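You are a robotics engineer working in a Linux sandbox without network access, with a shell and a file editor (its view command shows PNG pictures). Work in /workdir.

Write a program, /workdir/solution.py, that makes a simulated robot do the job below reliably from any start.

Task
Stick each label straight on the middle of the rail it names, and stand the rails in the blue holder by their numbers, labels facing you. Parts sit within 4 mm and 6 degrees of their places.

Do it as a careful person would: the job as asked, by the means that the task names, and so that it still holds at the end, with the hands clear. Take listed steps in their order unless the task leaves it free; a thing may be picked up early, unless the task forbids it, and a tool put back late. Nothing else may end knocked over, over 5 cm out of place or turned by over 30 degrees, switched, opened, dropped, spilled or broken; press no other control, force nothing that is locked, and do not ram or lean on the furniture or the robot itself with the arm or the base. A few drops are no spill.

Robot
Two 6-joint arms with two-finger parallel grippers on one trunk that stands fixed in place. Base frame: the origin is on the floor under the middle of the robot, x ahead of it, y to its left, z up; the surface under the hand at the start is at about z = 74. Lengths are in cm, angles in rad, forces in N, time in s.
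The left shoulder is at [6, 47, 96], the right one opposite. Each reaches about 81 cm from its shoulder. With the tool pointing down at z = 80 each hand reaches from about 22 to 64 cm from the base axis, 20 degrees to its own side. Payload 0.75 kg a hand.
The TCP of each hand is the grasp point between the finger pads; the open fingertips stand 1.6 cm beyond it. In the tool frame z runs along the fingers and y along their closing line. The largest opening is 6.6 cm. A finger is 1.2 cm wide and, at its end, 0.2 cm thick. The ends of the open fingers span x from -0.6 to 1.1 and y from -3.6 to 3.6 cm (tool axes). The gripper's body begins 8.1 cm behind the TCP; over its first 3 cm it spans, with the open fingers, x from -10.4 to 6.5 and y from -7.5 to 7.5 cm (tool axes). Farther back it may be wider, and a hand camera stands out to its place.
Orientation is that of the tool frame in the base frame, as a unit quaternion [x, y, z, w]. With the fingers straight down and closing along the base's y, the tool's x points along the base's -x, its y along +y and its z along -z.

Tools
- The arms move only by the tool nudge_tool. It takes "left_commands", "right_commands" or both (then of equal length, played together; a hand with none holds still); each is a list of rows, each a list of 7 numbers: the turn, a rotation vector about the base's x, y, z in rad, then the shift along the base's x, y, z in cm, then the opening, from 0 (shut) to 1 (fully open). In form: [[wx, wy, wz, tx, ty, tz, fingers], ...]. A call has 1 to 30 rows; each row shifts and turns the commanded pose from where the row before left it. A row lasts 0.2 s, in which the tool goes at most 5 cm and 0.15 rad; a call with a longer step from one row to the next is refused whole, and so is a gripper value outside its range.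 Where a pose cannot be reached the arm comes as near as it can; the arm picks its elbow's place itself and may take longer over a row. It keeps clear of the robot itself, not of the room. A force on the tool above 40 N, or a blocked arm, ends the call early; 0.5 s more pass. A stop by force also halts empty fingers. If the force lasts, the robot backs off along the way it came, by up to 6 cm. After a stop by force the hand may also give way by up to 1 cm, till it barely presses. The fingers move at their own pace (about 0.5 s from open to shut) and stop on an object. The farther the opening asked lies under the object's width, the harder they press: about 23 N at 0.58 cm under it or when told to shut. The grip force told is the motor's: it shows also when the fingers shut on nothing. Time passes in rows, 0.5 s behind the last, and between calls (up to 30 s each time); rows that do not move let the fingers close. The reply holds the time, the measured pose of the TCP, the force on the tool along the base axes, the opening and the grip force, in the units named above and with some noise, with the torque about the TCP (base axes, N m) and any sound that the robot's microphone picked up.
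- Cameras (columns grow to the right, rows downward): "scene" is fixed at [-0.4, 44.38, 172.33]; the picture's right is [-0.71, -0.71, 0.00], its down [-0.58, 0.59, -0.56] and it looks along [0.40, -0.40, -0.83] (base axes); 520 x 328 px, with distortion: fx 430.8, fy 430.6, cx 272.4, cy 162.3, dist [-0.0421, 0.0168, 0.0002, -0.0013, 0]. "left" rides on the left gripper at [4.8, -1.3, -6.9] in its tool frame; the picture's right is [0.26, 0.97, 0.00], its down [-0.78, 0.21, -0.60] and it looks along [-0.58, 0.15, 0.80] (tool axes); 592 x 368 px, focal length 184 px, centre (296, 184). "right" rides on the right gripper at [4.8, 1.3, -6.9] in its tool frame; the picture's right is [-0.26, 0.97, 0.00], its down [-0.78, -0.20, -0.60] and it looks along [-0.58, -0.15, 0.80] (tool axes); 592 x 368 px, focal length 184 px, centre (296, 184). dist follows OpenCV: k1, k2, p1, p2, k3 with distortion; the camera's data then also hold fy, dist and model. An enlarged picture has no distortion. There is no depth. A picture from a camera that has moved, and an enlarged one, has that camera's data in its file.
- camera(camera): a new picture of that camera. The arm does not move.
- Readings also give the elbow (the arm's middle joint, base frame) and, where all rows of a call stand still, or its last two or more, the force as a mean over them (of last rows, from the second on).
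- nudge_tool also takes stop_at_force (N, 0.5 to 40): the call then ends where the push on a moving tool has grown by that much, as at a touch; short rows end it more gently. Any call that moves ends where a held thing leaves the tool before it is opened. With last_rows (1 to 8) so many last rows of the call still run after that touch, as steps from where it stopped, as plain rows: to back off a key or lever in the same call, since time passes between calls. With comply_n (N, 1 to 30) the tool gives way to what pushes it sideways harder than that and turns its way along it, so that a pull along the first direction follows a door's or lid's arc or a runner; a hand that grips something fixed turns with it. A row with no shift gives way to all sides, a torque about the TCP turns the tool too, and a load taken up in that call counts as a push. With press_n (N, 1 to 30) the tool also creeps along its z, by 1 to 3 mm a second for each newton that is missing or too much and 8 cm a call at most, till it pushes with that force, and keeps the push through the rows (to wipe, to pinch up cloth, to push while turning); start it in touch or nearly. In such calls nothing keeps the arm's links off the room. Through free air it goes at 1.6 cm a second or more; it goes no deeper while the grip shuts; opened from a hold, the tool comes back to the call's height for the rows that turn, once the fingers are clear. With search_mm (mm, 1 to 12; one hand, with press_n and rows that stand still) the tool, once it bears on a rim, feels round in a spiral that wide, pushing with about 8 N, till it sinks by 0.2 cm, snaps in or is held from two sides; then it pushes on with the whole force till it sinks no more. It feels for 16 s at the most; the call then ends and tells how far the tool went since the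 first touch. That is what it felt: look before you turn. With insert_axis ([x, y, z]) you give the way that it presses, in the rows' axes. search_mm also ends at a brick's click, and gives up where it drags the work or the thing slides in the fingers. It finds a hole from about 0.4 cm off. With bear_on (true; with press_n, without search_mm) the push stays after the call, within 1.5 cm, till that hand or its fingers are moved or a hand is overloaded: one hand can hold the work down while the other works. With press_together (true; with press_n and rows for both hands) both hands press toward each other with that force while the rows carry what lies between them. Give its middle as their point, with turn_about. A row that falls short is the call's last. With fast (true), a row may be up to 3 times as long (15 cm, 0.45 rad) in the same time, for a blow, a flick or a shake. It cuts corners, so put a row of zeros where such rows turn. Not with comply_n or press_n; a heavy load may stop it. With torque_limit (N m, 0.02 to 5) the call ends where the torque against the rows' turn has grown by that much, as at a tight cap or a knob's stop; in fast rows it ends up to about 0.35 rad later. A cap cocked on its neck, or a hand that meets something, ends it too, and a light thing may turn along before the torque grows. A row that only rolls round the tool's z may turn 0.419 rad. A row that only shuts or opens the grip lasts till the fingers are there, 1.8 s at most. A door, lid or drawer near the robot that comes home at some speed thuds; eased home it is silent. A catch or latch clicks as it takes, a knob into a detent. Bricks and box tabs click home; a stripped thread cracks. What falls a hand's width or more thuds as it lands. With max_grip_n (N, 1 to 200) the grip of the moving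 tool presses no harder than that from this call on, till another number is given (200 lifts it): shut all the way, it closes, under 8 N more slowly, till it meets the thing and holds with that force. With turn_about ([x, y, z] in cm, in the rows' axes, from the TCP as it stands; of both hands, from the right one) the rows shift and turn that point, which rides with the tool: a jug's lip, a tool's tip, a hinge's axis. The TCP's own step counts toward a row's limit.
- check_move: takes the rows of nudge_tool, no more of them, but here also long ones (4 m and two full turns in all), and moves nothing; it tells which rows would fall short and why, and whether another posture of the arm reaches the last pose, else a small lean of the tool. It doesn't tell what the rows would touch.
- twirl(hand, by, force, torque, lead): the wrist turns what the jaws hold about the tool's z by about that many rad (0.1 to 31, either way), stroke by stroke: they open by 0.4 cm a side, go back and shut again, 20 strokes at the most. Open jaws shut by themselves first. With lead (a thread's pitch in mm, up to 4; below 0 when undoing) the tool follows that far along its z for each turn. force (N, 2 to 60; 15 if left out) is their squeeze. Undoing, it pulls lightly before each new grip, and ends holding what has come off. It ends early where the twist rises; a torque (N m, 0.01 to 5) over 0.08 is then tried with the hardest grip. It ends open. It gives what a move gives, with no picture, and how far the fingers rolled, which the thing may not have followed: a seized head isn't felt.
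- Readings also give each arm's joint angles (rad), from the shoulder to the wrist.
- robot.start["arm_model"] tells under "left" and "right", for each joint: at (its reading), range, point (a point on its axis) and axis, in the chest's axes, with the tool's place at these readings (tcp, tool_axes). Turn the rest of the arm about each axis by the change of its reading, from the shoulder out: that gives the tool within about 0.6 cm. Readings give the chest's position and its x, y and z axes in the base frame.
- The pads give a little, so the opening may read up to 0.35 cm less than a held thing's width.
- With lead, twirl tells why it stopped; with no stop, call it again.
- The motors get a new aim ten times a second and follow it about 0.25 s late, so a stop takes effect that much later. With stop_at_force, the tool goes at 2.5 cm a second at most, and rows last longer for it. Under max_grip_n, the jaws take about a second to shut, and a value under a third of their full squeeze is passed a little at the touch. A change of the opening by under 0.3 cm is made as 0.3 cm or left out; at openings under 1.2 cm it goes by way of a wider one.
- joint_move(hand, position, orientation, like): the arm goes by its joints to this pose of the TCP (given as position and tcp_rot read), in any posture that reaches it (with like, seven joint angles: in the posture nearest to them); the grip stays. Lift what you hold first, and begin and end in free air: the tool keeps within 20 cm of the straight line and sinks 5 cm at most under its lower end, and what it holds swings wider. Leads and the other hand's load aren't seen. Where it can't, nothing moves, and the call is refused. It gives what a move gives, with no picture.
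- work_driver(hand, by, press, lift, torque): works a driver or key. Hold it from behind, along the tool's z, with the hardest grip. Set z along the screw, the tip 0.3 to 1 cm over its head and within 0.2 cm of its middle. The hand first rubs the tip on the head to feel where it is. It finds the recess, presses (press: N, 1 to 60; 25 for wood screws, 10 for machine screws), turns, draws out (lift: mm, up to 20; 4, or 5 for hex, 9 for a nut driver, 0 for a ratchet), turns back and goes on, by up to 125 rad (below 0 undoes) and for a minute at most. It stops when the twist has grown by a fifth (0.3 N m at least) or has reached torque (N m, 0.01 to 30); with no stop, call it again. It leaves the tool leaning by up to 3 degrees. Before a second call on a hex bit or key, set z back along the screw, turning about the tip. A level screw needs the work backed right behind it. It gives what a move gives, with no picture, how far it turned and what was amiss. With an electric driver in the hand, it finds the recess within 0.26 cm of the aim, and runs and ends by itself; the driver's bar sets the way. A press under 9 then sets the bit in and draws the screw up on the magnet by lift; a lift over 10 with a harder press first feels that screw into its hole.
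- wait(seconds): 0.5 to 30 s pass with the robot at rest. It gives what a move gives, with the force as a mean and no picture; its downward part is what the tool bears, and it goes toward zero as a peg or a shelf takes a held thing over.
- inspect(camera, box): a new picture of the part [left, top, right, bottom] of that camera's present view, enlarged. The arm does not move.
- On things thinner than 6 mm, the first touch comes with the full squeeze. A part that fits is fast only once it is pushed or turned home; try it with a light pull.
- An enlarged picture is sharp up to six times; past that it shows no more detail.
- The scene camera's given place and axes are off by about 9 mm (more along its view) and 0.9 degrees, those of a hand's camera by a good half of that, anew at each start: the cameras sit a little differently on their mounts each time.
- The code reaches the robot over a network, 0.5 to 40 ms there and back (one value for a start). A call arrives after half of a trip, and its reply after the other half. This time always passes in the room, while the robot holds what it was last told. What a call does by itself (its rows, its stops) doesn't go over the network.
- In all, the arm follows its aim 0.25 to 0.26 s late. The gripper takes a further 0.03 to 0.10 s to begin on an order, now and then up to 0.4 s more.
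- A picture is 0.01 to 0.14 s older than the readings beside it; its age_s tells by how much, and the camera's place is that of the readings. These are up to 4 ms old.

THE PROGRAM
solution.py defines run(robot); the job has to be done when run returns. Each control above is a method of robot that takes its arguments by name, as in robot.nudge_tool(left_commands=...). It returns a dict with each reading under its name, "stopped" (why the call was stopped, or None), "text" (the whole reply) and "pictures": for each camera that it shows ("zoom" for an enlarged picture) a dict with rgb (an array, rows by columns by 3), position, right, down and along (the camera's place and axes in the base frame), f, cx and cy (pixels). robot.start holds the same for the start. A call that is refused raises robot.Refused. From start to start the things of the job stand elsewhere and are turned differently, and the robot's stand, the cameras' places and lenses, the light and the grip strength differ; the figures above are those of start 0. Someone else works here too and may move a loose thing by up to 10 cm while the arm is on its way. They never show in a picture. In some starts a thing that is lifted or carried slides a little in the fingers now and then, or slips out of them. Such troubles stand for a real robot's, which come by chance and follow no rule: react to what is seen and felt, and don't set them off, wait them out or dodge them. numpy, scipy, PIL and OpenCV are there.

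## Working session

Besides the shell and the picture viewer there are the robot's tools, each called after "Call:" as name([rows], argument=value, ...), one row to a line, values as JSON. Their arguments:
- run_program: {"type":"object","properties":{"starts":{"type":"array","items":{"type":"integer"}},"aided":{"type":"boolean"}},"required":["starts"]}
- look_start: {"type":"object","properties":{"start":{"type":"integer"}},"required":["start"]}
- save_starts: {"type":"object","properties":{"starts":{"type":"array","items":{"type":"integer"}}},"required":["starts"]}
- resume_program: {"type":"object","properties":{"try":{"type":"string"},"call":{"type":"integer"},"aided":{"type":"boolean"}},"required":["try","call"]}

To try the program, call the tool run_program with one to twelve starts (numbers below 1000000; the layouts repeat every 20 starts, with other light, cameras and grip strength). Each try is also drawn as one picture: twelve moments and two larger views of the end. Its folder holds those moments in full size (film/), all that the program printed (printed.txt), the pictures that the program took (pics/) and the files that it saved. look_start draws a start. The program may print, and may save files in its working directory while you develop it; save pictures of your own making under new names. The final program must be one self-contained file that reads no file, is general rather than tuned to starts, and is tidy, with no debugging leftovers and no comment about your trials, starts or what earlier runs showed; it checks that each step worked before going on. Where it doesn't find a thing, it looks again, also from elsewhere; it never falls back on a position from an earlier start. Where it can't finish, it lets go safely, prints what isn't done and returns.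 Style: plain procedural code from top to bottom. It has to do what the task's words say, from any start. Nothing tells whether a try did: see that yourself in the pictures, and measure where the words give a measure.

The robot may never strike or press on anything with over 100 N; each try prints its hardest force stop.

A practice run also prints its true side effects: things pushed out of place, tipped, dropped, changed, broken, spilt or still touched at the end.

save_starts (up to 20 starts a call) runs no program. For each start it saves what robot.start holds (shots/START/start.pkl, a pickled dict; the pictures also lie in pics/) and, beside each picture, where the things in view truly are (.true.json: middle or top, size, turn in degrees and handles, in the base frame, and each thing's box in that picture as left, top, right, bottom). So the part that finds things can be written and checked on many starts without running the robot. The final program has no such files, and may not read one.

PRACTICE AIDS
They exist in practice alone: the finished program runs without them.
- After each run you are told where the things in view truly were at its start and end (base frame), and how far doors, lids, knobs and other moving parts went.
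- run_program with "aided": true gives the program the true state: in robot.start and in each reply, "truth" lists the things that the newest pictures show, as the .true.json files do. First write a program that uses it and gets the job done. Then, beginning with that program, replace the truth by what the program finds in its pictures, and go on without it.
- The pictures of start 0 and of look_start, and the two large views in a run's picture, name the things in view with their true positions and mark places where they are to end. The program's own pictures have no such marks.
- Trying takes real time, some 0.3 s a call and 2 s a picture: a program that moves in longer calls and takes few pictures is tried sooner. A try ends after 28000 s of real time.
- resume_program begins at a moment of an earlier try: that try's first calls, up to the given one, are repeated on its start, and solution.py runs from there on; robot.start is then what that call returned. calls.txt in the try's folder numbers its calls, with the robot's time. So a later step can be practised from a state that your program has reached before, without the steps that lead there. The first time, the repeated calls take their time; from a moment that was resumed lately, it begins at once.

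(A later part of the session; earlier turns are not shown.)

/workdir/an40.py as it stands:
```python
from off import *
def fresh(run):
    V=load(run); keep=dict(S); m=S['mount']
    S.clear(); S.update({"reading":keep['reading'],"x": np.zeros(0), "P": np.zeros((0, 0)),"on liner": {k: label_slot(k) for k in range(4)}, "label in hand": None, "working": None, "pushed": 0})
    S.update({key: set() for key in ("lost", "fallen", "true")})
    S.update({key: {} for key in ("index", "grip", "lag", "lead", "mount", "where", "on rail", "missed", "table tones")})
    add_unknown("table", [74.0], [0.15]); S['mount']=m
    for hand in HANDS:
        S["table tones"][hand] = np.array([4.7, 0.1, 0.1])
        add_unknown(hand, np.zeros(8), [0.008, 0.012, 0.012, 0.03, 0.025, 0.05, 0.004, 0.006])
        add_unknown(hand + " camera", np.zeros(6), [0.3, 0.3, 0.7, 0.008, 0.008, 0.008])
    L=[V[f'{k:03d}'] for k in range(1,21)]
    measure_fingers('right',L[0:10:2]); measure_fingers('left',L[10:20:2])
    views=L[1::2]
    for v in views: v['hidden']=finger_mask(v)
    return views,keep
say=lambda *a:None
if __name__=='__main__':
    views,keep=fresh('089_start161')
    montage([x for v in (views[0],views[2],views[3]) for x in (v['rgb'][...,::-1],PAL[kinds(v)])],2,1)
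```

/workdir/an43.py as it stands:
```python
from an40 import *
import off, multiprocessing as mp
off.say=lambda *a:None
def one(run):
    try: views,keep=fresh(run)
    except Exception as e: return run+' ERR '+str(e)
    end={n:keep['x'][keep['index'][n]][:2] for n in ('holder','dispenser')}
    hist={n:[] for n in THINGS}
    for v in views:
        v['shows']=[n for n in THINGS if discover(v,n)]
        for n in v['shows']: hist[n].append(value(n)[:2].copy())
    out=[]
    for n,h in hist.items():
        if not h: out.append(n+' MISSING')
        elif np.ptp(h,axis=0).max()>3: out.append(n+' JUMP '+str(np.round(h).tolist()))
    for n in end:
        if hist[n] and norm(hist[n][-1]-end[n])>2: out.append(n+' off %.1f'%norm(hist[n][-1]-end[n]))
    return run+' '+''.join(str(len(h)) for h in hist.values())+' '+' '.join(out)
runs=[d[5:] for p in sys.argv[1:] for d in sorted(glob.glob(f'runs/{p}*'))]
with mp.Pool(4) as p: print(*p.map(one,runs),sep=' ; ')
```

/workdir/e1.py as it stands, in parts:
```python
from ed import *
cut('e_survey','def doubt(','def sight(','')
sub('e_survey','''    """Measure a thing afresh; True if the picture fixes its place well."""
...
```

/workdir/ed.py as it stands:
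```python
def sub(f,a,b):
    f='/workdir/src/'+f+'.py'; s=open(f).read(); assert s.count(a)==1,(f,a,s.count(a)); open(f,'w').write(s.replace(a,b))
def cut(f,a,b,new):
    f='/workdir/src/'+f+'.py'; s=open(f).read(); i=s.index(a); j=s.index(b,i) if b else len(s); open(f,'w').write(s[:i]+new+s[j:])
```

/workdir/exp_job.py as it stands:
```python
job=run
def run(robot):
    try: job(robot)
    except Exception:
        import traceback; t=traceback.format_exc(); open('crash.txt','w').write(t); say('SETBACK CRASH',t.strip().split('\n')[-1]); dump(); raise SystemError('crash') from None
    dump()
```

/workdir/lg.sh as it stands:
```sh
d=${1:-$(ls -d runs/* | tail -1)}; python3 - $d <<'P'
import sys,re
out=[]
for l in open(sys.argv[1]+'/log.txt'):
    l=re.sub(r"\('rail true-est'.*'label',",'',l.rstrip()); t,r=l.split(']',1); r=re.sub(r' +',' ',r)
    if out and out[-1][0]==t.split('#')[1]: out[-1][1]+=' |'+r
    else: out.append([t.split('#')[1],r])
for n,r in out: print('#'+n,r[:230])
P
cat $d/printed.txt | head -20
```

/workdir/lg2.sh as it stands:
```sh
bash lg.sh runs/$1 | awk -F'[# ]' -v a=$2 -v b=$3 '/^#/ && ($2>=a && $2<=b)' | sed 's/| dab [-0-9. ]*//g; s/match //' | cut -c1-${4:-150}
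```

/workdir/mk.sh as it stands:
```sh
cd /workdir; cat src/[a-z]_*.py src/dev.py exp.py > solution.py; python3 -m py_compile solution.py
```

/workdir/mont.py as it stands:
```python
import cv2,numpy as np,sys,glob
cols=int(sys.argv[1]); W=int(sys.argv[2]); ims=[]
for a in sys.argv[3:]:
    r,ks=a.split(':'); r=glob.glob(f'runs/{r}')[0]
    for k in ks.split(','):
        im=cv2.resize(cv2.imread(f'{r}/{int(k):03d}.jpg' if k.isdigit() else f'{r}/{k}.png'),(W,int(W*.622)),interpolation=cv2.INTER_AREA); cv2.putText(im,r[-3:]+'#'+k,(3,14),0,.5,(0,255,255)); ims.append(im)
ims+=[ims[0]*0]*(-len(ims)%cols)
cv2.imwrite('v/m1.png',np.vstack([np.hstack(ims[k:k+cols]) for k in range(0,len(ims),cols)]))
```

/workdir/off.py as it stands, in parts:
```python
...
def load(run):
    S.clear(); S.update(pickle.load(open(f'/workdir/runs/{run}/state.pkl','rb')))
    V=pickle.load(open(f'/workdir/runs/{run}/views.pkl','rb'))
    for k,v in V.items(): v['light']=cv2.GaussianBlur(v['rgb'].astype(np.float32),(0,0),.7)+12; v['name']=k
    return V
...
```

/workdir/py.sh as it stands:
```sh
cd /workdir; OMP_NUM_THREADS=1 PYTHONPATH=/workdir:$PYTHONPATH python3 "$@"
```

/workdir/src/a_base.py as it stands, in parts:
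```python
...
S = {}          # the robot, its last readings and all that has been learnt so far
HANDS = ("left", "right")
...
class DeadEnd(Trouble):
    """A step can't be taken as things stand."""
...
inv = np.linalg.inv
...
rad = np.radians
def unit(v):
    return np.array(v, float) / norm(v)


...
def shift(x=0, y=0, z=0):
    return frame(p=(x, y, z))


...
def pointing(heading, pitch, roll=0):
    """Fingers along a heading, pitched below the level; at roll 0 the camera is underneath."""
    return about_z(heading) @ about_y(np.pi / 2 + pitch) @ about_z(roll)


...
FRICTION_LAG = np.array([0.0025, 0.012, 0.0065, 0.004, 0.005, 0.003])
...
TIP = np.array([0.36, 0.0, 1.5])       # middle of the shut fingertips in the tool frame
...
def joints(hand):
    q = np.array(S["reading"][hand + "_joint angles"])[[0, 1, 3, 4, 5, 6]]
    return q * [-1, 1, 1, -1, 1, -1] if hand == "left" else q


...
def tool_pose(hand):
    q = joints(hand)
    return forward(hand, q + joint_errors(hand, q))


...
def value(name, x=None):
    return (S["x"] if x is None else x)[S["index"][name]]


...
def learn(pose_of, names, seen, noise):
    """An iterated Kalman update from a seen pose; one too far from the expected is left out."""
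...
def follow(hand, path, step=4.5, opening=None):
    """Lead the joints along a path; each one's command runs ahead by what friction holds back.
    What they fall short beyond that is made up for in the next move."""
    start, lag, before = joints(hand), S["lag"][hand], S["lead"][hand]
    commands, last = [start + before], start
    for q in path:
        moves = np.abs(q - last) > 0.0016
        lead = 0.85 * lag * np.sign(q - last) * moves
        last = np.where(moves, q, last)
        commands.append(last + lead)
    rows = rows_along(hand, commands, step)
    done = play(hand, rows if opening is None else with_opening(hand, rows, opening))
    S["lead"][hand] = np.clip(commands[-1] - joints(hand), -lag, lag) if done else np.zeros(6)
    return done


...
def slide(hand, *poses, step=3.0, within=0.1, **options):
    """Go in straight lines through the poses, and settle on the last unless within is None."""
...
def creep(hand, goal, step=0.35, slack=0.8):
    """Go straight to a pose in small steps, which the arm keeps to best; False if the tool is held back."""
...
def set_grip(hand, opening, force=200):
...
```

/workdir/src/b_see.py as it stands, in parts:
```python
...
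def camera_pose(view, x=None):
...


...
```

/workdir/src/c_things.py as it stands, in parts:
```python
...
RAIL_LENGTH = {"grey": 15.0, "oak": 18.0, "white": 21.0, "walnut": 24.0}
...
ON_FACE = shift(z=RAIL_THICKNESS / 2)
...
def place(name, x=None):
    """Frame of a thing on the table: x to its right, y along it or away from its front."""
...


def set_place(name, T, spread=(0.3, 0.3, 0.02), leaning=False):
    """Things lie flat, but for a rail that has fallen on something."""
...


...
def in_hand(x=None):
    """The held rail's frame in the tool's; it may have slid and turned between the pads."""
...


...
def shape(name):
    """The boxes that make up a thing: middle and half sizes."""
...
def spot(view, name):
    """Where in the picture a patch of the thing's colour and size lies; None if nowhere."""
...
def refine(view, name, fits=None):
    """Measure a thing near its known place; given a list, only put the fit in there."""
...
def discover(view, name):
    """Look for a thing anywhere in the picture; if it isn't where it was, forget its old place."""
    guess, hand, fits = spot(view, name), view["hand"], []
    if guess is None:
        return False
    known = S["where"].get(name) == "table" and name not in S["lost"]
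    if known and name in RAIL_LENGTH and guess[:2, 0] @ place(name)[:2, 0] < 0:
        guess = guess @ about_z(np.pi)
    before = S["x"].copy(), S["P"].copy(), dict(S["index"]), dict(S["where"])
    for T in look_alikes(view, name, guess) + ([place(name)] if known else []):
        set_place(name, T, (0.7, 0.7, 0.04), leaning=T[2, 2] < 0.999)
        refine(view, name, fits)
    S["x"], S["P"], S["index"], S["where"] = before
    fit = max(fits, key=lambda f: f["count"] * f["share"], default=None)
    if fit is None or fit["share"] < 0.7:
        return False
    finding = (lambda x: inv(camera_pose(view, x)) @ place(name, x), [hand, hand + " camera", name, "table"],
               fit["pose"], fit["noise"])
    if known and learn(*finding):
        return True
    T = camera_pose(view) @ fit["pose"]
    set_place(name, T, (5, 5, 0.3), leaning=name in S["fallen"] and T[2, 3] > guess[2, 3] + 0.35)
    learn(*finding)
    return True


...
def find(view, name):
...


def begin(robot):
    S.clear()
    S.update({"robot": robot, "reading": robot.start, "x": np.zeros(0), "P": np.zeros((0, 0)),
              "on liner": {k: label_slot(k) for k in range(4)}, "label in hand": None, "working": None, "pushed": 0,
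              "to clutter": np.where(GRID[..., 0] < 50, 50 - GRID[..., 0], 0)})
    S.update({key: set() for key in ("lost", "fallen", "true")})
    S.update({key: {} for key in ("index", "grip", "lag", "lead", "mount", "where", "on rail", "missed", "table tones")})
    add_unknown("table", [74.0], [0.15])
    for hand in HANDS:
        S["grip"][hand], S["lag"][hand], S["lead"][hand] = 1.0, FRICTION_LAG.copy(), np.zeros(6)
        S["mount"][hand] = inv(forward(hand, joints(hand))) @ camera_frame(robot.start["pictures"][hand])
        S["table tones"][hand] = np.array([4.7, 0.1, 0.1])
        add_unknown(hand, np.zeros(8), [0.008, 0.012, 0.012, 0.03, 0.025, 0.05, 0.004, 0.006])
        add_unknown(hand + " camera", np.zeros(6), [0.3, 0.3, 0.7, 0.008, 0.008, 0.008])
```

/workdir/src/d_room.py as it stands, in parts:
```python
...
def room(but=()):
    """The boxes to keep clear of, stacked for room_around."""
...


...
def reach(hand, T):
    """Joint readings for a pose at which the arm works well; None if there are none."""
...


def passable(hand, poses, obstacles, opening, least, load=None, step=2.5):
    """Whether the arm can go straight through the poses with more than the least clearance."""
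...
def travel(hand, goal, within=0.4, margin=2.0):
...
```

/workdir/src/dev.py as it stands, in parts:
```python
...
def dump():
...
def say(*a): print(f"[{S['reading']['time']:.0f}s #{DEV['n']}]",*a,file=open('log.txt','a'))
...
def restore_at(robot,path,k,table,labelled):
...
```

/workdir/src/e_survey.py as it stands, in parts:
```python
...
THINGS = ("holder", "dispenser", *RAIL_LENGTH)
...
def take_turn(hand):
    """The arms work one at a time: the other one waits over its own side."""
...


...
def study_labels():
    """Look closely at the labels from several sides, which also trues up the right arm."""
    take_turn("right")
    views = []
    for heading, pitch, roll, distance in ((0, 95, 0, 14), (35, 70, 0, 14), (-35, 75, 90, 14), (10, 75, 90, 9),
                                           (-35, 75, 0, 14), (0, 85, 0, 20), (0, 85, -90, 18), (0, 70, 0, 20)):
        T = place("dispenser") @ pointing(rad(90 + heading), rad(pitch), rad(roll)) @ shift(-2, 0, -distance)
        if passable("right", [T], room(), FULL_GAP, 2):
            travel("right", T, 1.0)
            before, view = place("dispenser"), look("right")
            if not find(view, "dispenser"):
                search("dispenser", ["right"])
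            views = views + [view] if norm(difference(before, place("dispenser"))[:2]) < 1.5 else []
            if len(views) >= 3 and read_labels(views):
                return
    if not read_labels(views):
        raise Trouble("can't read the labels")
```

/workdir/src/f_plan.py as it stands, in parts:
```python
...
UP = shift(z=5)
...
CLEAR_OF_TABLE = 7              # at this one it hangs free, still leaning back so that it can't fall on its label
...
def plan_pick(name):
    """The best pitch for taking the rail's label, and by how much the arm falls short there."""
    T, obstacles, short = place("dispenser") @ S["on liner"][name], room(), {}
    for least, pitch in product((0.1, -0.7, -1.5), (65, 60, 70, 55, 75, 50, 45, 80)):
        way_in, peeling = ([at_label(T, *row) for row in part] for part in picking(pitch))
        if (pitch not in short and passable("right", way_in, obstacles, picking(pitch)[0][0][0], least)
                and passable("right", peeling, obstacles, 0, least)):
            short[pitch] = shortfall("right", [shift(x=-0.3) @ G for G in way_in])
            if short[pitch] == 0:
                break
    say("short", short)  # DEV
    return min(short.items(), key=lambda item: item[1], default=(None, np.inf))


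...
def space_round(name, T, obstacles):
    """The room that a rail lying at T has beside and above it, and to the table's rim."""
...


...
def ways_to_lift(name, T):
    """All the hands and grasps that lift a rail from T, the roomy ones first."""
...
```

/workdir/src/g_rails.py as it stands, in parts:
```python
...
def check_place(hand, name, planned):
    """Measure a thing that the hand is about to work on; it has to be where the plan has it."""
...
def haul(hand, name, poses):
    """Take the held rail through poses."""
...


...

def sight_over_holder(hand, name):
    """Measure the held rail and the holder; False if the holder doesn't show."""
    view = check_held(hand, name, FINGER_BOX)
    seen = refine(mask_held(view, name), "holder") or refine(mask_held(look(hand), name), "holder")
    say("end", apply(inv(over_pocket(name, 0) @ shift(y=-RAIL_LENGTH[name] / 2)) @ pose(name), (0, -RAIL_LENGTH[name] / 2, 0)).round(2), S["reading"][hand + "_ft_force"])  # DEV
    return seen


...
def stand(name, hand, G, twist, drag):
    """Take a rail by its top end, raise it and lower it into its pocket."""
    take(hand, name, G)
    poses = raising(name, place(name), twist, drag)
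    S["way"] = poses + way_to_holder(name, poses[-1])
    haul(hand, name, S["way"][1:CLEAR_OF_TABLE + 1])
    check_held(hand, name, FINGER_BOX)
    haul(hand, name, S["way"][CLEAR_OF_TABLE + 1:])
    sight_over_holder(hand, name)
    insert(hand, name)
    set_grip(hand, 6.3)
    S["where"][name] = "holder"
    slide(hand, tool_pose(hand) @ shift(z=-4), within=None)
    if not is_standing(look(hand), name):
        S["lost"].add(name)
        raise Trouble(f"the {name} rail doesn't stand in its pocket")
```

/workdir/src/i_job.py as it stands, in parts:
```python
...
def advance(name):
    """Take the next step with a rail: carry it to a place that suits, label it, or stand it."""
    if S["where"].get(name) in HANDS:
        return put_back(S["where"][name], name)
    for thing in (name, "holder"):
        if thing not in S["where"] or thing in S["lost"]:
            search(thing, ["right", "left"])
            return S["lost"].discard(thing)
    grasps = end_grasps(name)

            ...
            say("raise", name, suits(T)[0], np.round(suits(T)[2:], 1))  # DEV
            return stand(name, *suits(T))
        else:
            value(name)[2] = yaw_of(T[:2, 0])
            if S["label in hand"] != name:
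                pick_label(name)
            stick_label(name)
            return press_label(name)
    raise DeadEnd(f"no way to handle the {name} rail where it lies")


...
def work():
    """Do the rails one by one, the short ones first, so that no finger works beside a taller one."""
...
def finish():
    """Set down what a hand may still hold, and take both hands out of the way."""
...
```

```bash
cd /workdir && cat > e2.py <<'E'
from ed import *
sub('c_things','''    fit = max(fits, key=lambda f: f["count"] * f["share"], default=None)
    if fit is None or fit["share"] < 0.7:
        return False
''','''    merit, fit = max(((f["count"] * f["share"], f) for f in fits), key=lambda pair: pair[0], default=(0, None))
    if fit is None or fit["share"] < 0.7:
        return False
''')
sub('c_things','''    if known and learn(*finding):
        return True
    T = camera_pose(view) @ fit["pose"]
''','''    if known and learn(*finding):
        S["merit"][name] = max(merit, S["merit"][name])
        return True
    if known and merit < S["merit"][name] and (name == "holder" or fit["share"] < 0.8):     # the holder is fixed
        return False
    T, S["merit"][name] = camera_pose(view) @ fit["pose"], merit
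''')
sub('c_things','''    S.update({key: {} for key in ("index", "grip", "lag", "lead", "mount", "where", "on rail", "missed", "table tones")})''',
'''    S.update({key: {} for key in ("index", "grip", "lead", "mount", "where", "merit", "on rail", "missed", "table tones")})''')
sub('c_things','''S["grip"][hand], S["lag"][hand], S["lead"][hand] = 1.0, FRICTION_LAG.copy(), np.zeros(6)''','''S["grip"][hand], S["lead"][hand] = 1.0, np.zeros(6)''')
sub('a_base','''start, lag, before = joints(hand), S["lag"][hand], S["lead"][hand]
    commands, last = [start + before], start''','''commands, last = [joints(hand) + S["lead"][hand]], joints(hand)''')
sub('a_base','0.85 * lag *','0.85 * FRICTION_LAG *')
sub('a_base','-lag, lag)','-FRICTION_LAG, FRICTION_LAG)')
E
python3 e2.py; grep -n '"lag"' src/*.py; sed -i 's/"where", "on rail"/"where", "merit", "on rail"/' an40.py; bash py.sh an43.py 089_start161 089_start129; grep dispenser runs/089_start129/notes.txt | head -22 | tr '\n' ';'
```

```text
089_start161 515657 dispenser off 2.3 ; 089_start129 521665 dispenser JUMP [[33.0, -56.0], [28.0, -56.0]]
002 dispenser NO 267 0.58;002 dispenser NO 210 0.40;002 dispenser NO 263 0.79;010 dispenser NO 394 0.75;010 dispenser NO 279 0.53;010 dispenser NO 254 0.48;004 dispenser NO 0 0.00;006 dispenser NO 0 0.00;008 dispenser ok 67 0.89;021 dispenser ok 443 0.88;022 dispenser ok 475 0.92;023 dispenser ok 315 0.78;029 dispenser ok 294 0.98;030 dispenser ok 226 0.95;031 dispenser NO 159 0.60;031 dispenser NO 157 0.59;031 dispenser NO 156 0.59;031 dispenser NO 14 0.07;064 dispenser ok 218 1.00;065 dispenser ok 160 0.94;066 dispenser NO 154 0.59;086 dispenser ok 62 0.68;
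```

```bash
cd /workdir && cat > e2.py <<'E'
from ed import *
sub('e_survey','''            if not find(view, "dispenser"):''','''            if not (discover(view, "dispenser") or refine(view, "dispenser")):''')
open('src/f_plan.py','a').write('''

def plan_shove(name):
    """Hand, tool pose and shift, both in the rail's frame, of a push with shut fingers after which a rail
    that lies in a tight spot can be lifted; None if there is none."""
    T, obstacles, everything = place(name), room([name]), room()
    for length, direction in product((2.5, 5, 8), np.array([(1, 0, 0), (-1, 0, 0), (0, 1, 0), (0, -1, 0)])):
        way = shift(*length * direction)
        if space_round(name, T @ way, obstacles) < 0 or len(ways_to_lift(name, T @ way)) < 3:
            continue
        behind = shift(*-direction * (shape(name)[0][1] + 1.4))
        for pitch, heading, roll, hand in product((90, 70, 55), range(0, 360, 45), range(0, 360, 90), HANDS):
            G = behind @ pointing(rad(heading), rad(pitch), rad(roll)) @ shift(*-TIP)
            if (passable(hand, [UP @ T @ G, T @ G], everything, 0, 0.4)
                    and passable(hand, [T @ G, T @ way @ G, UP @ T @ way @ G], obstacles, 0, 0.4)):
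                return hand, G, way
    return None
''')
sub('g_rails','''def sight_over_holder''','''def shove(name, hand, G, way):
    """Push a rail along the table, out of a tight spot."""
    planned = place(name)
    take_turn(hand)
    set_grip(hand, 4)
    travel(hand, UP @ planned @ G)
    check_place(hand, name, planned)
    set_grip(hand, 0)
    T = place(name)
    if creep(hand, T @ G):
        creep(hand, T @ way @ shift(*0.8 * unit(way[:3, 3])) @ G, 0.7)
        set_place(name, T @ way, (0.7, 0.7, 0.1))
    slide(hand, UP @ tool_pose(hand), within=None)
    set_grip(hand, 4)
    check_place(hand, name, T @ way)


def sight_over_holder''')
sub('i_job','''    raise DeadEnd(f"no way to handle''','''    if len(ways_to_lift(name, place(name))) < 3 and (plan := plan_shove(name)):
        say("shove", name, plan[0], plan[2][:2, 3])  # DEV
        return shove(name, *plan)
    raise DeadEnd(f"no way to handle''')
sub('i_job','carry it to a place that suits, label it, or stand it.','bring it to a place that suits, label it, or stand it.')
E
python3 e2.py; cat > an42.py <<'E'
from off import *
V=load('089_start120'); name='walnut'; t=time.time(); p=plan_shove(name); print(p[0],(place(name)@p[1]).round(2),p[2][:3,3],time.time()-t)
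V=load('089_start171'); v=V['106']; S['x'][:len(v['x'])]=v['x']; S['where'].update(white='table',walnut='table'); S['on rail']={'oak':ON_FACE}
print({n:value(n)[:3] for n in THINGS}); print(len(ways_to_lift('white',place('white'))))
E
bash py.sh an42.py; tail -3 runs/089_start120/calls.txt; grep "#186" runs/089_start120/log.txt | cut -c1-60
```

```text
950 1025.2 s nudge_tool
951 1031.0 s nudge_tool
952 1032.3 s nudge_tool
[1004s #186] match walnut [0.06 0.05] [-1.4  0. ] 0.94
[1004s #186] tip [-0.2  -3.42  3.87] ('rail true-est', [0.36
[1004s #186] LABEL walnut [-0.02  0.05 -0.02]
[1004s #186]    TRUE label on rail [-0.   0.1  0.9] -1.0 0 [
[1004s #186] SETBACK no way to handle the walnut rail where 
[1004s #186]   reading None [6.55, 6.59]
[1004s #186]   truth [[24.6, -8.9, 74.9], -1.0, 0]
[1011s #186] SETBACK no way to handle the walnut rail where 
[1011s #186]   reading None [6.55, 6.59]
[1011s #186]   truth [[24.6, -8.9, 74.9], -1.0, 0]
[1016s #186] SETBACK no way to handle the walnut rail where 
[1016s #186]   reading None [6.55, 6.59]
[1016s #186]   truth [[24.6, -8.9, 74.9], -1.0, 0]
[1020s #186] SETBACK no way to handle the walnut rail where 
[1020s #186]   reading None [6.55, 6.59]
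[1020s #186]   truth [[24.6, -8.9, 74.9], -1.0, 0]Traceback (most recent call last):
  File "/workdir/an42.py", line 2, in <module>
    V=load('089_start120'); name='walnut'; t=time.time(); p=plan_shove(name); print(p[0],(place(name)@p[1]).round(2),p[2][:3,3],time.time()-t)
                                                                                    ~^^^
TypeError: 'NoneType' object is not subscriptable
```

```bash
cd /workdir && cat > an42.py <<'E'
from off import *
V=load('089_start120'); name='walnut'
T, obstacles, everything = place(name), room([name]), room()
for length, direction in product((2.5, 5, 8), np.array([(1, 0, 0), (-1, 0, 0), (0, 1, 0), (0, -1, 0)])):
    way = shift(*length * direction); n=[0,0,0]
    behind = shift(*-direction * (shape(name)[0][1] + 1.4))
    for pitch, heading, roll, hand in product((90, 70, 55), range(0, 360, 45), range(0, 360, 90), HANDS):
        G = behind @ pointing(rad(heading), rad(pitch), rad(roll)) @ shift(*-TIP)
        n[0]+=reach(hand,T@G) is not None; n[1]+=passable(hand, [UP @ T @ G, T @ G], everything, 0, 0.4);n[2]+=passable(hand, [UP @ T @ G, T @ G], everything, 0, 0.1)
    print(length,direction,round(space_round(name, T @ way, obstacles),1),len(ways_to_lift(name, T @ way)),n)
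V=load('089_start171'); v=V['106']; S['x'][:len(v['x'])]=v['x']; S['where'].update(white='table',walnut='table'); S['on rail']={'oak':ON_FACE}
print({n:value(n)[:3].round(1).tolist() for n in THINGS}); print(len(ways_to_lift('white',place('white'))))
E
bash py.sh an42.py
```

```text
2.5 [1 0 0] 5.6 74 [152, 0, 11]
2.5 [-1  0  0] 0.6 0 [118, 56, 80]
2.5 [0 1 0] 3.2 0 [82, 26, 39]
2.5 [ 0 -1  0] 3.1 0 [156, 74, 84]
5 [1 0 0] 5.8 73 [152, 0, 11]
5 [-1  0  0] -1.9 0 [118, 56, 80]
5 [0 1 0] 3.2 0 [82, 26, 39]
5 [ 0 -1  0] 3.0 0 [156, 74, 84]
8 [1 0 0] 2.8 67 [152, 0, 11]
8 [-1  0  0] -3.6 0 [118, 56, 80]
8 [0 1 0] 3.2 0 [82, 26, 39]
8 [ 0 -1  0] 3.0 0 [156, 74, 84]
{'holder': [41.7, -28.1, -1.6], 'dispenser': [29.1, -56.6, -1.0], 'grey': [28.3, -26.9, 0.5], 'oak': [32.1, 3.2, -1.8], 'white': [43.6, 18.3, -0.8], 'walnut': [32.0, -9.0, -1.4]}
50
```

```bash
cd /workdir && cat > e2.py <<'E'
from ed import *
sub('f_plan','''        for pitch, heading, roll, hand in product((90, 70, 55), range(0, 360, 45), range(0, 360, 90), HANDS):''','''        for least, pitch, heading, roll, hand in product((0.5, 0.1), (90, 70, 55), range(0, 360, 45),
                                                         range(0, 360, 90), HANDS):''')
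sub('f_plan',"everything, 0, 0.4)","everything, 0, least)")
sub('f_plan',"obstacles, 0, 0.4)):","obstacles, 0, least)):")
E
python3 e2.py; awk '$2>1002 && $2<1008' runs/089_start120/calls.txt; cat > exp.py <<'E'
def run(robot):
    restore_at(robot,'089_start120',186,['walnut'],list(RAIL_LENGTH)); S['merit']=dict.fromkeys(THINGS,100)
    try: work(); finish()
    except Exception:
        import traceback; print(traceback.format_exc())
    dump()
E
bash mk.sh
```

```text
930 1002.7 s nudge_tool
931 1004.1 s nudge_tool
932 1004.1 s camera
933 1005.3 s wait
934 1006.4 s wait
```

Call:
resume_program(try="089_start120", call=933, aided=true)

```text
start 120: the program ran to its end; ended at 1124 s after 103 calls; force stops 0; side effects: none; picture: runs/095_start120/film.png
truly, at the start (base frame, cm): walnut rail middle [40.4, 14.3, 74.9], turned -93.0 degrees; walnut rail label middle [30.7, -40.0, 81.6], turned -115.0 degrees; white rail middle [49.1, 38.4, 74.9], turned -83.0 degrees; white rail label middle [35.8, -29.1, 81.6], turned -115.0 degrees; oak rail middle [37.3, 25.0, 74.9], turned -81.0 degrees; oak rail label middle [28.2, -45.4, 81.6], turned -115.0 degrees; grey rail middle [33.8, -11.0, 74.9], turned -5.0 degrees; grey rail label middle [33.3, -34.6, 81.6], turned -115.0 degrees; labelling leaflet middle [67.5, -6.6, 87.3], turned -85.0 degrees; part label dispenser middle [35.8, -39.0, 77.7], turned -115.0 degrees; ribbon box middle [75.0, 34.0, 76.5], turned -100.0 degrees
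truly, at the end (base frame, cm): walnut rail middle [42.0, 2.8, 86.8], turned -90.0 degrees; walnut rail label middle [41.1, 2.8, 86.9], turned -90.0 degrees; white rail middle [42.0, -4.3, 85.3], turned -91.0 degrees; white rail label middle [41.0, -4.2, 85.5], turned -91.0 degrees; oak rail middle [42.0, -11.7, 83.8], turned 90.0 degrees; oak rail label middle [41.0, -11.7, 83.6], turned -90.0 degrees; grey rail middle [42.0, -18.8, 82.3], turned 90.0 degrees; grey rail label middle [41.0, -18.8, 82.5], turned -90.0 degrees; part label dispenser middle [35.8, -39.0, 77.7], turned -115.0 degrees
```

```bash
cd /workdir; bash lg.sh | grep -v "^#[0-9]*  slip [^|]*$" | cut -c1-130
```

```text
#0  shove walnut right [2.5 0. ]
#1  check walnut [0.2 0.17 0. ] True
#2  check walnut [ 0.73 0.24 -0. ] True | carry walnut right [28. -3.]
#3  check walnut [-0.08 -0.18 -0. ] True
#4  check walnut [ 0.02 -0.04 -0. ] True | shut [27.62 -9.21 76.24] [-0.2, 0.3, 2.6] gap 5.46 22.6
#7  check walnut [-0.04 0.1 0. ] True | raise walnut left [-0.8 1. ]
#8  check walnut [ 0.03 -0.07 -0.01] True
#9  check walnut [ 0.02 -0. 0. ] True | shut [28.43 6.69 76.09] [-1.2, 0.0, 1.4] gap 5.46 23.2
#11  slip [ 0. -0.65 0.16 -0.03 -0. 0. ] | end [-0.34 0.25 0.34] [-2.3, 7.2, -1.8]
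#12  slip [ 0. -0.67 0.17 -0.03 -0. 0. ] | end [-0.02 1.01 0.04] [3.0, -6.9, -3.6]
#13  slip [ 0. -0.72 0.15 -0.03 -0.01 0. ] | end [0.06 0.61 0.1 ] [2.1, -6.4, -2.6]
#14  slip [-0. -0.72 0.15 -0.03 -0.01 0. ] | end [-0.03 -0.71 -0.15] [1.2, -0.3, 0.9]
#15  slip [-0. -0.73 0.15 -0.03 -0.01 0. ] | end [ 0.08 -2.27 -0.11] [-0.4, -0.5, 1.2]
#16  slip [ 0. -0.71 0.15 -0.03 -0.01 0. ] | end [ 0.01 -3.93 -0.1 ] [0.3, -0.8, 1.3]
#17  standing [ 0.01 -0.1 0. -0. 0. 0. ] 146 0.99
```

```bash
cd /workdir && cat > e2.py <<'E'
from ed import *
sub('g_rails','''    haul(hand, name, S["way"][CLEAR_OF_TABLE + 1:])
''','''    haul(hand, name, S["way"][CLEAR_OF_TABLE + 1:-1])
    slide(hand, S["way"][-2] @ inv(in_hand()), step=1.0, within=0.5)
    haul(hand, name, S["way"][-1:])
''')
E
python3 e2.py; cp exp_job.py exp.py; bash mk.sh
```

```text
(no output)
```

Call:
run_program(starts=[181,183,184,185,188,190,191,192], aided=true)

```text
start 181: the program ran to its end; ended at 1118 s after 1012 calls; force stops 0; side effects: none; picture: runs/096_start181/film.png
truly, at the start (base frame, cm): walnut rail middle [38.5, -2.7, 74.9], turned -75.0 degrees; walnut rail label middle [25.1, -53.8, 81.6], turned -116.0 degrees; white rail middle [42.3, 23.5, 74.9], turned 79.0 degrees; white rail label middle [30.2, -43.0, 81.6], turned -116.0 degrees; oak rail middle [32.8, 8.7, 74.9], turned -95.0 degrees; oak rail label middle [22.5, -59.2, 81.6], turned -116.0 degrees; grey rail middle [26.2, -26.7, 74.9], turned -3.0 degrees; grey rail label middle [27.6, -48.4, 81.6], turned -116.0 degrees
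truly, at the end (base frame, cm): walnut rail middle [42.0, -12.3, 86.8], turned -90.0 degrees; walnut rail label middle [41.1, -12.3, 86.8], turned -90.0 degrees; white rail middle [42.0, -19.5, 85.3], turned 90.0 degrees; white rail label middle [41.0, -19.7, 85.2], turned -90.0 degrees; oak rail middle [41.9, -26.7, 83.8], turned -90.0 degrees; oak rail label middle [41.0, -26.8, 83.7], turned -90.0 degrees; grey rail middle [42.0, -33.9, 82.3], turned -90.0 degrees; grey rail label middle [41.0, -33.9, 82.3], turned -90.0 degrees; part label dispenser middle [33.9, -54.9, 77.7], turned -121.0 degrees
Not done: the label was not seen true on the middle of the white rail.

start 183: the program ran to its end; ended at 979 s after 888 calls; force stops 0; side effects: none; picture: runs/096_start183/film.png
truly, at the start (base frame, cm): walnut rail middle [43.4, -1.5, 74.9], turned -97.0 degrees; walnut rail label middle [35.6, -46.2, 81.6], turned -67.0 degrees; white rail middle [51.2, 17.5, 74.9], turned -88.0 degrees; white rail label middle [31.0, -35.1, 81.6], turned -67.0 degrees; oak rail middle [38.2, 8.6, 74.9], turned -89.0 degrees; oak rail label middle [37.9, -51.8, 81.6], turned -67.0 degrees; grey rail middle [36.5, -17.1, 74.9], turned 59.0 degrees; grey rail label middle [33.3, -40.7, 81.6], turned -67.0 degrees; part label dispenser middle [38.3, -41.9, 77.7], turned -67.0 degrees; labelling leaflet middle [71.6, -32.8, 87.3], turned -82.0 degrees
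truly, at the end (base frame, cm): walnut rail middle [52.0, -12.3, 86.8], turned -90.0 degrees; walnut rail label middle [51.1, -12.2, 86.9], turned -90.0 degrees; white rail middle [51.9, -19.5, 85.3], turned -90.0 degrees; white rail label middle [51.0, -19.5, 85.3], turned -90.0 degrees; oak rail middle [51.9, -26.7, 83.8], turned 90.0 degrees; oak rail label middle [51.0, -26.7, 83.9], turned -90.0 degrees; grey rail middle [52.0, -33.8, 82.3], turned 90.0 degrees; grey rail label middle [51.1, -33.7, 82.3], turned -90.0 degrees; part label dispenser middle [38.3, -41.9, 77.7], turned -67.0 degrees

start 184: the program ran to its end; ended at 1036 s after 942 calls; force stops 0; side effects: none; picture: runs/096_start184/film.png
truly, at the start (base frame, cm): walnut rail middle [30.3, 8.8, 74.9], turned -97.0 degrees; walnut rail label middle [30.9, -50.4, 81.6], turned -96.0 degrees; white rail middle [34.3, 30.3, 74.9], turned -111.0 degrees; white rail label middle [32.2, -38.5, 81.6], turned -96.0 degrees; oak rail middle [31.5, 18.7, 74.9], turned -83.0 degrees; oak rail label middle [30.2, -56.4, 81.6], turned -96.0 degrees; grey rail middle [25.9, -14.2, 74.9], turned -102.0 degrees; grey rail label middle [31.5, -44.4, 81.6], turned -96.0 degrees; labelling leaflet middle [66.7, -17.1, 87.3], turned -91.0 degrees; part label dispenser middle [35.3, -47.9, 77.7], turned -96.0 degrees; ribbon box middle [75.0, 29.0, 76.5], turned -100.0 degrees
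truly, at the end (base frame, cm): walnut rail middle [42.0, -2.1, 86.8], turned -90.0 degrees; walnut rail label middle [41.1, -2.1, 86.7], turned -90.0 degrees; white rail middle [42.1, -9.4, 85.3], turned -90.0 degrees; white rail label middle [41.2, -9.3, 85.4], turned -90.0 degrees; oak rail middle [42.1, -16.7, 83.8], turned 90.0 degrees; oak rail label middle [41.1, -16.8, 83.7], turned -90.0 degrees; grey rail middle [42.0, -23.9, 82.3], turned -90.0 degrees; grey rail label middle [41.0, -24.0, 82.2], turned -90.0 degrees; part label dispenser middle [35.3, -47.9, 77.7], turned -97.0 degrees

start 185: the program ran to its end; ended at 1006 s after 903 calls; force stops 0; side effects: none; picture: runs/096_start185/film.png
truly, at the start (base frame, cm): walnut rail middle [29.4, 9.4, 74.9], turned -88.0 degrees; walnut rail label middle [29.8, -47.3, 81.6], turned -83.0 degrees; white rail middle [42.6, 31.5, 74.9], turned -116.0 degrees; white rail label middle [28.5, -35.3, 81.6], turned -83.0 degrees; oak rail middle [23.7, 17.0, 74.9], turned -91.0 degrees; oak rail label middle [30.5, -53.2, 81.6], turned -83.0 degrees; grey rail middle [26.9, -15.8, 74.9], turned -60.0 degrees; grey rail label middle [29.1, -41.3, 81.6], turned -83.0 degrees; labelling leaflet middle [65.6, -10.5, 87.3], turned -80.0 degrees; ribbon box middle [75.0, 29.0, 76.5], turned -100.0 degrees; part label dispenser middle [33.6, -43.8, 77.7], turned -83.0 degrees
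truly, at the end (base frame, cm): walnut rail middle [42.0, -2.1, 86.8], turned -90.0 degrees; walnut rail label middle [41.0, -2.1, 86.9], turned -90.0 degrees; white rail middle [42.0, -9.5, 85.3], turned -90.0 degrees; white rail label middle [41.1, -9.5, 85.3], turned -90.0 degrees; oak rail middle [42.0, -16.7, 83.8], turned 90.0 degrees; oak rail label middle [41.0, -16.7, 83.8], turned -90.0 degrees; grey rail middle [41.9, -23.9, 82.3], turned -90.0 degrees; grey rail label middle [41.0, -23.6, 82.4], turned -90.0 degrees; part label dispenser middle [33.7, -43.8, 77.7], turned -83.0 degrees

start 188: the program ran to its end; ended at 972 s after 877 calls; force stops 0; side effects: none; picture: runs/096_start188/film.png
truly, at the start (base frame, cm): walnut rail middle [42.6, 8.3, 74.9], turned -90.0 degrees; walnut rail label middle [37.1, -51.6, 81.6], turned -83.0 degrees; white rail middle [45.6, 32.9, 74.9], turned 18.0 degrees; white rail label middle [35.7, -39.7, 81.6], turned -83.0 degrees; oak rail middle [39.8, 15.9, 74.9], turned -88.0 degrees; oak rail label middle [37.8, -57.6, 81.6], turned -83.0 degrees; grey rail middle [29.9, -17.4, 74.9], turned 168.0 degrees; grey rail label middle [36.4, -45.6, 81.6], turned -83.0 degrees
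truly, at the end (base frame, cm): walnut rail middle [47.0, -2.3, 86.8], turned -90.0 degrees; walnut rail label middle [46.1, -2.2, 86.9], turned -90.0 degrees; white rail middle [47.0, -9.5, 85.3], turned -90.0 degrees; white rail label middle [46.0, -9.5, 85.3], turned -90.0 degrees; oak rail middle [46.9, -16.7, 83.8], turned 90.0 degrees; oak rail label middle [46.0, -16.7, 83.6], turned -90.0 degrees; grey rail middle [47.1, -23.9, 82.3], turned -90.0 degrees; grey rail label middle [46.1, -23.7, 82.2], turned -90.0 degrees; part label dispenser middle [40.9, -48.1, 77.7], turned -83.0 degrees

start 190: the program ran to its end; ended at 986 s after 892 calls; force stops 0; side effects: none; picture: runs/096_start190/film.png
truly, at the start (base frame, cm): walnut rail middle [33.3, 7.4, 74.9], turned -88.0 degrees; walnut rail label middle [29.7, -48.0, 81.6], turned -103.0 degrees; white rail middle [43.6, 34.0, 74.9], turned 35.0 degrees; white rail label middle [32.5, -36.3, 81.6], turned -103.0 degrees; oak rail middle [25.0, 15.9, 74.9], turned -90.0 degrees; oak rail label middle [28.3, -53.9, 81.6], turned -103.0 degrees; grey rail middle [27.4, -16.8, 74.9], turned 104.0 degrees; grey rail label middle [31.1, -42.2, 81.6], turned -103.0 degrees; labelling leaflet middle [63.3, -12.8, 87.3], turned -102.0 degrees
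truly, at the end (base frame, cm): walnut rail middle [42.0, -2.1, 86.8], turned -90.0 degrees; walnut rail label middle [41.1, -2.0, 86.8], turned -90.0 degrees; white rail middle [42.0, -9.4, 85.3], turned 90.0 degrees; white rail label middle [41.1, -9.3, 85.3], turned -90.0 degrees; oak rail middle [41.9, -16.7, 83.8], turned 90.0 degrees; oak rail label middle [41.0, -16.7, 83.8], turned -90.0 degrees; grey rail middle [41.9, -23.8, 82.3], turned 90.0 degrees; grey rail label middle [41.0, -23.8, 82.2], turned -90.0 degrees; part label dispenser middle [34.5, -46.1, 77.7], turned -103.0 degrees

start 191: the program ran to its end; ended at 1240 s after 1153 calls; force stops 0; side effects: none; picture: runs/096_start191/film.png
truly, at the start (base frame, cm): walnut rail middle [32.3, -9.0, 74.9], turned -81.0 degrees; walnut rail label middle [31.0, -59.2, 81.6], turned -56.0 degrees; white rail middle [43.7, 18.5, 74.9], turned -44.0 degrees; white rail label middle [24.4, -49.3, 81.6], turned -56.0 degrees; oak rail middle [34.2, 1.4, 74.9], turned -100.0 degrees; oak rail label middle [34.4, -64.2, 81.6], turned -56.0 degrees; grey rail middle [27.2, -31.7, 74.9], turned -27.0 degrees; grey rail label middle [27.7, -54.3, 81.6], turned -56.0 degrees; labelling leaflet middle [69.2, -27.3, 87.3], turned -87.0 degrees; part label dispenser middle [32.8, -54.4, 77.7], turned -56.0 degrees
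truly, at the end (base frame, cm): walnut rail middle [42.0, -17.2, 86.8], turned -90.0 degrees; walnut rail label middle [41.1, -17.3, 86.6], turned -90.0 degrees; white rail middle [28.2, -15.0, 74.9], turned 1.0 degrees; white rail label middle [22.2, -29.2, 74.0], turned 176.0 degrees; oak rail middle [42.1, -31.6, 83.8], turned -90.0 degrees; oak rail label middle [41.1, -31.6, 83.7], turned -90.0 degrees; grey rail middle [42.0, -38.7, 82.3], turned -90.0 degrees; grey rail label middle [41.1, -38.7, 82.4], turned -90.0 degrees; part label dispenser middle [36.3, -52.3, 77.7], turned -67.0 degrees
Not done: the white rail has no label.
Not done: the white rail is not in the holder.

start 192: the program ran to its end; ended at 1246 s after 1156 calls; force stops 0; side effects: none; picture: runs/096_start192/film.png
truly, at the start (base frame, cm): walnut rail middle [32.8, 8.7, 74.9], turned -90.0 degrees; walnut rail label middle [45.3, -49.6, 81.6], turned -104.0 degrees; white rail middle [32.9, 30.7, 74.9], turned -104.0 degrees; white rail label middle [48.3, -38.0, 81.6], turned -104.0 degrees; oak rail middle [40.4, 16.8, 74.9], turned -93.0 degrees; oak rail label middle [43.8, -55.4, 81.6], turned -104.0 degrees; grey rail middle [26.6, -9.0, 74.9], turned 176.0 degrees; grey rail label middle [46.8, -43.8, 81.6], turned -104.0 degrees; labelling leaflet middle [70.6, -9.1, 87.3], turned -107.0 degrees; ribbon box middle [80.0, 29.0, 76.5], turned -100.0 degrees
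truly, at the end (base frame, cm): walnut rail middle [32.4, -12.0, 74.9], turned 0.0 degrees; walnut rail label middle [32.4, -13.6, 75.8], turned -180.0 degrees; white rail middle [47.1, -9.3, 85.3], turned 90.0 degrees; white rail label middle [46.1, -9.2, 85.5], turned -90.0 degrees; oak rail middle [47.1, -16.7, 83.8], turned -90.0 degrees; oak rail label middle [46.1, -16.5, 83.6], turned -90.0 degrees; grey rail middle [47.0, -23.9, 82.3], turned -90.0 degrees; grey rail label middle [46.1, -23.8, 82.2], turned -90.0 degrees; part label dispenser middle [50.1, -47.7, 77.7], turned -104.0 degrees
Not done: the walnut rail has no label.
Not done: the walnut rail is not in the holder.
```

```bash
cd /workdir; python3 sm4.py 096; grep -E "STOP" runs/096*/log.txt | cut -c14-170
```

```text
096_181 ND1 cR 
  #28 gre80 d0.7 a0.3 =>0.04,0.01,-0.01 *r1 cR 
  #71 oak75 d0.6 a0.3 =>0.02,-0.08,-0 *r1 cL 
  #109 whi75 d0.7 a0.4 |18 18 -10 -15 -13 -8 -9 -14 F -11 -12 -83 =>0.2,-0.83,0.02 cR *r1 cR 
  #152 wal70 d0.8 a0.6 =>0.03,-0.09,-0 cR *r1
096_183 ND0 cR 
  #28 gre70 d0.5 a0.2 =>-0.1,0.02,-0.01 *r0 cL 
  #66 oak65 d0.8 a0.3 =>-0.05,0.15,-0.01 cR *r0 cL 
  #113 whi70 d0.8 a0.4 =>0.03,0,-0.01 *r0.5 cR 
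  #154 wal65 d0.4 a-0.1 =>-0.09,0.07,-0.02 *r0.5
096_184 ND0 cR 
  #28 gre75 d0.6 a0.4 =>0.08,-0.08,-0 *r1 cL cR #64 <oak is not where it was> 
  #64 oak70 d0.5 a0.3 =>0.09,-0.11,-0 *r1 cL 
  #100 whi70 d0.5 a0.3 =>-0.06,0.12,-0 *r1 cL 
  #136 wal75 loose d1.4 a0.9 |12 -0 peel a0.9 =>-0.03,-0.15,0.01 cR *l1 #172 <left arm was stopped with walnut rail> *l1
096_185 ND0 cR 
  #28 gre75 loose d1.2 a0.7 |-2 4 -2 -2 -5 -4 -4 8 F 9 9 10 =>-0.29,0.1,-0 *r0.5 cL 
  #64 oak65 d0.5 a0.3 =>-0.08,-0.01,-0.01 cR *r0.5 cL 
  #104 whi70 d0.8 a0.3 =>-0.02,-0.02,0 cR *r1 cL 
  #146 wal70 d0.6 a0.4 =>0.02,0.11,-0 cR *l1
096_188 ND0 
  #23 gre75 d0.6 a0.4 =>-0.2,-0.1,-0.01 *r0 cL 
  #61 oak65 d0.4 a0.4 =>-0,-0.14,-0 *r1 cL 
  #96 whi75 d0.3 peel a0.1 =>-0.03,0.02,0.01 *r1 cL 
  #140 wal70 d0.3 a0.1 =>-0.02,0.1,-0 cR *r1
096_190 ND0 cR 
  #28 gre70 d0.9 a0.4 =>-0.02,-0.05,-0.01 *r0.5 cL 
  #64 oak75 d0.8 a0.2 =>-0.04,-0.01,-0 *r0.5 cL 
  #100 whi75 d0.7 a0.2 =>-0.15,-0.02,0.01 cL *l0 cL 
  #146 wal70 d0.8 a0.2 =>-0.12,-0.08,0.01 cR *l1
096_191 ND2 cR 
  #28 gre65 d1.1 a0.7 |3 10 11 2 1 peel a0.6 =>-0.02,0.11,-0.01 cR *r0 cR 
  #79 oak65 d0.7 a0.4 =>0.08,-0.16,0.01 cR *r0 #115 <no way to handle white rail where it lie> cR 
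  #120 wal65 d0.7 a0.5 =>0.18,-0.24,0.01 *r0 cL #158 <left arm is held back> cL 
  #175 whi75 d0.7 #179 <white is not where it was> cL #183 <left arm is held back> cL a0.5 #201 <white label is not in fingers> #201 <white label doesn't stand out from dispe>
096_192 ND2 cR 
  #28 gre65 d0.7 a0.3 =>-0.1,-0.12,0.01 *r0 cL #61 <oak is not where it was> cL 
  #66 oak70 d0.8 a0.3 =>-0.25,-0.22,0 *r1 cL 
  #101 whi65 d0.7 a0.5 |21 23 15 7 77 steer 15 21 23 17 F 20 30 18 =>-0.08,0.18,-0.01 *r1 cL 
  #140 wal70 d0.8 a0.3 |1 8 -2 -6 152 peel peel peel peel #157 <right arm can't reach> cL peel peel peel #170 <right arm can't reach> cL peel peel peel #183 <right arm can't reach> peel peel peel #188 <right arm can't reach> peel peel peel #193 <right arm can't reach> peel peel peel #198 <right arm can't reach> peel peel peel #203 <right arm can't reach> peel peel peel #208 <right arm can't reach> peel peel peel #213 <right arm can't reach> peel peel peel #218 <right arm can't reach> peel peel peel
t184/log.txt:[957s #172] STOP row 5 (left hand): the held thing left the tool; the commanded pose is now [28.5  5.6 85.1] 0.0 follow<slide<haul<stand<advance
```

```bash
cd /workdir && bash lg2.sh 096_start192 149 158 170; echo; bash lg2.sh 096_start191 156 159 200;  bash lg2.sh 096_start191 178 190 200; python3 mont.py 4 390 096*192:152,153,154,155,156,157 096*191:178,179,180,187,188,189
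```

```text
#149  walnut [-0.01 -0.04] [-0. 5.8] 0.99 | tip [-0.21 -1.78 1.95] [0.0, 0.3, 2.1])
#150  walnut [0.05 0.01] [-0.1 0. ] 0.98 | tip [-0.2 -1.88 1.15] [0.0, 0.3, 1.8]) | aim [-0.22 0.32 0.01]
#151  walnut [0.02 0.08] [-0.2 0.3] 0.97 | tip [-0.19 -1.46 1.26] [0.0, 0.6, 1.9])
#152  walnut [ 0.01 -0.02] [-0.5 0. ] 0.94 | tip [-0.17 -1.15 1.34] [0.01, 0.9, 2.0])
#153  walnut [ 0.03 -0.06] [-0.4 0. ] 0.94 | tip [-0.17 -1.55 1.47] [0.0, 0.7, 2.0])
#154  walnut [0.05 1.52] [-0.2 0. ] 0.94 | tip [-0.23 -1.37 1.5 ] [0.01, 1.6, 0.9]) | peel back
#155  walnut [0.04 1.58] [-0.2 0.3] 0.99 | tip [ 0.02 -0.57 3.47] [0.01, 1.6, 0.9]) | peel
#156  walnut [0.01 1.51] [0.1 0. ] 0.99 | tip [-0.06 -2.02 3.28] [0.01, 1.6, 0.9]) | peel
#157  walnut [0.06 1.65] [-0.2 0.4] 0.99 | tip [ 0.08 -3.7 3.27] [0.01, 1.6, 0.9]) | peel | SETBACK the right arm can't reach | reading None [6.6, 0.0] | truth [[32.5, -1
#158  check walnut [ 0.18 -0.01 -0.01] True

#156  check white [-0.05 -0.02 0. ] False | shut [46.78 21.47 76.27] [0.7, 0.9, 3.8] gap 5.43 20.7
#157  slip [-0.01 0.06 0.04 -0. 0. -0. ]
#158  slip [-0. 0.06 0.05 -0. 0. -0. ] | SETBACK the left arm is held back | reading None [5.43, 6.27] | truth [[29.9, -17.7, 75.1], -15.0, 1]
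#159  slip [-0.01 0.06 0.05 -0.01 0. -0. ]
#178  depth 0.65 [-0.18 0.28] | white [ 0.2 -1.14] [12.5 0. ] 0.28 | match white [ 0.4 -1.32] [15.4 0. ] 0.13 | match white [1.13 0.77] [-12.2 0. ] 0.13
#179  check white [5.6 7.54 0.02] True | SETBACK the white is not where it was | reading None [6.54, 0.04] | truth [[22.9, -24.0, 74.9], -14.0, 0] | shove white right [ 0. -5.]
#180  check white [-0.09 0.03 -0. ] True
#181  check white [0.37 0.41 0.02] True | carry white left [ 28. -15.]
#183  check white [ 0.12 -0.13 0. ] False | SETBACK the left arm is held back | reading None [6.54, 4.03] | truth [[23.7, -19.3, 74.9], -13.0, 0] | shove white right [ 0. -2.5]
#184  check white [-0.11 -0.05 -0. ] True
#185  check white [-0. -0.9 0. ] True | carry white left [ 28. -15.]
#186  check white [ 0.02 -0.28 0.01] True
#188  check white [ 0.13 0.38 -0. ] False | shut [ 25.23 -12.28 76.35] [3.0, -8.8, 4.0] gap 5.43 21.0
#189  slip [ 0. -0.04 -0.24 0. -0. -0. ]
#190  slip [ 0. -0.06 -0.27 0. 0. -0. ]
```

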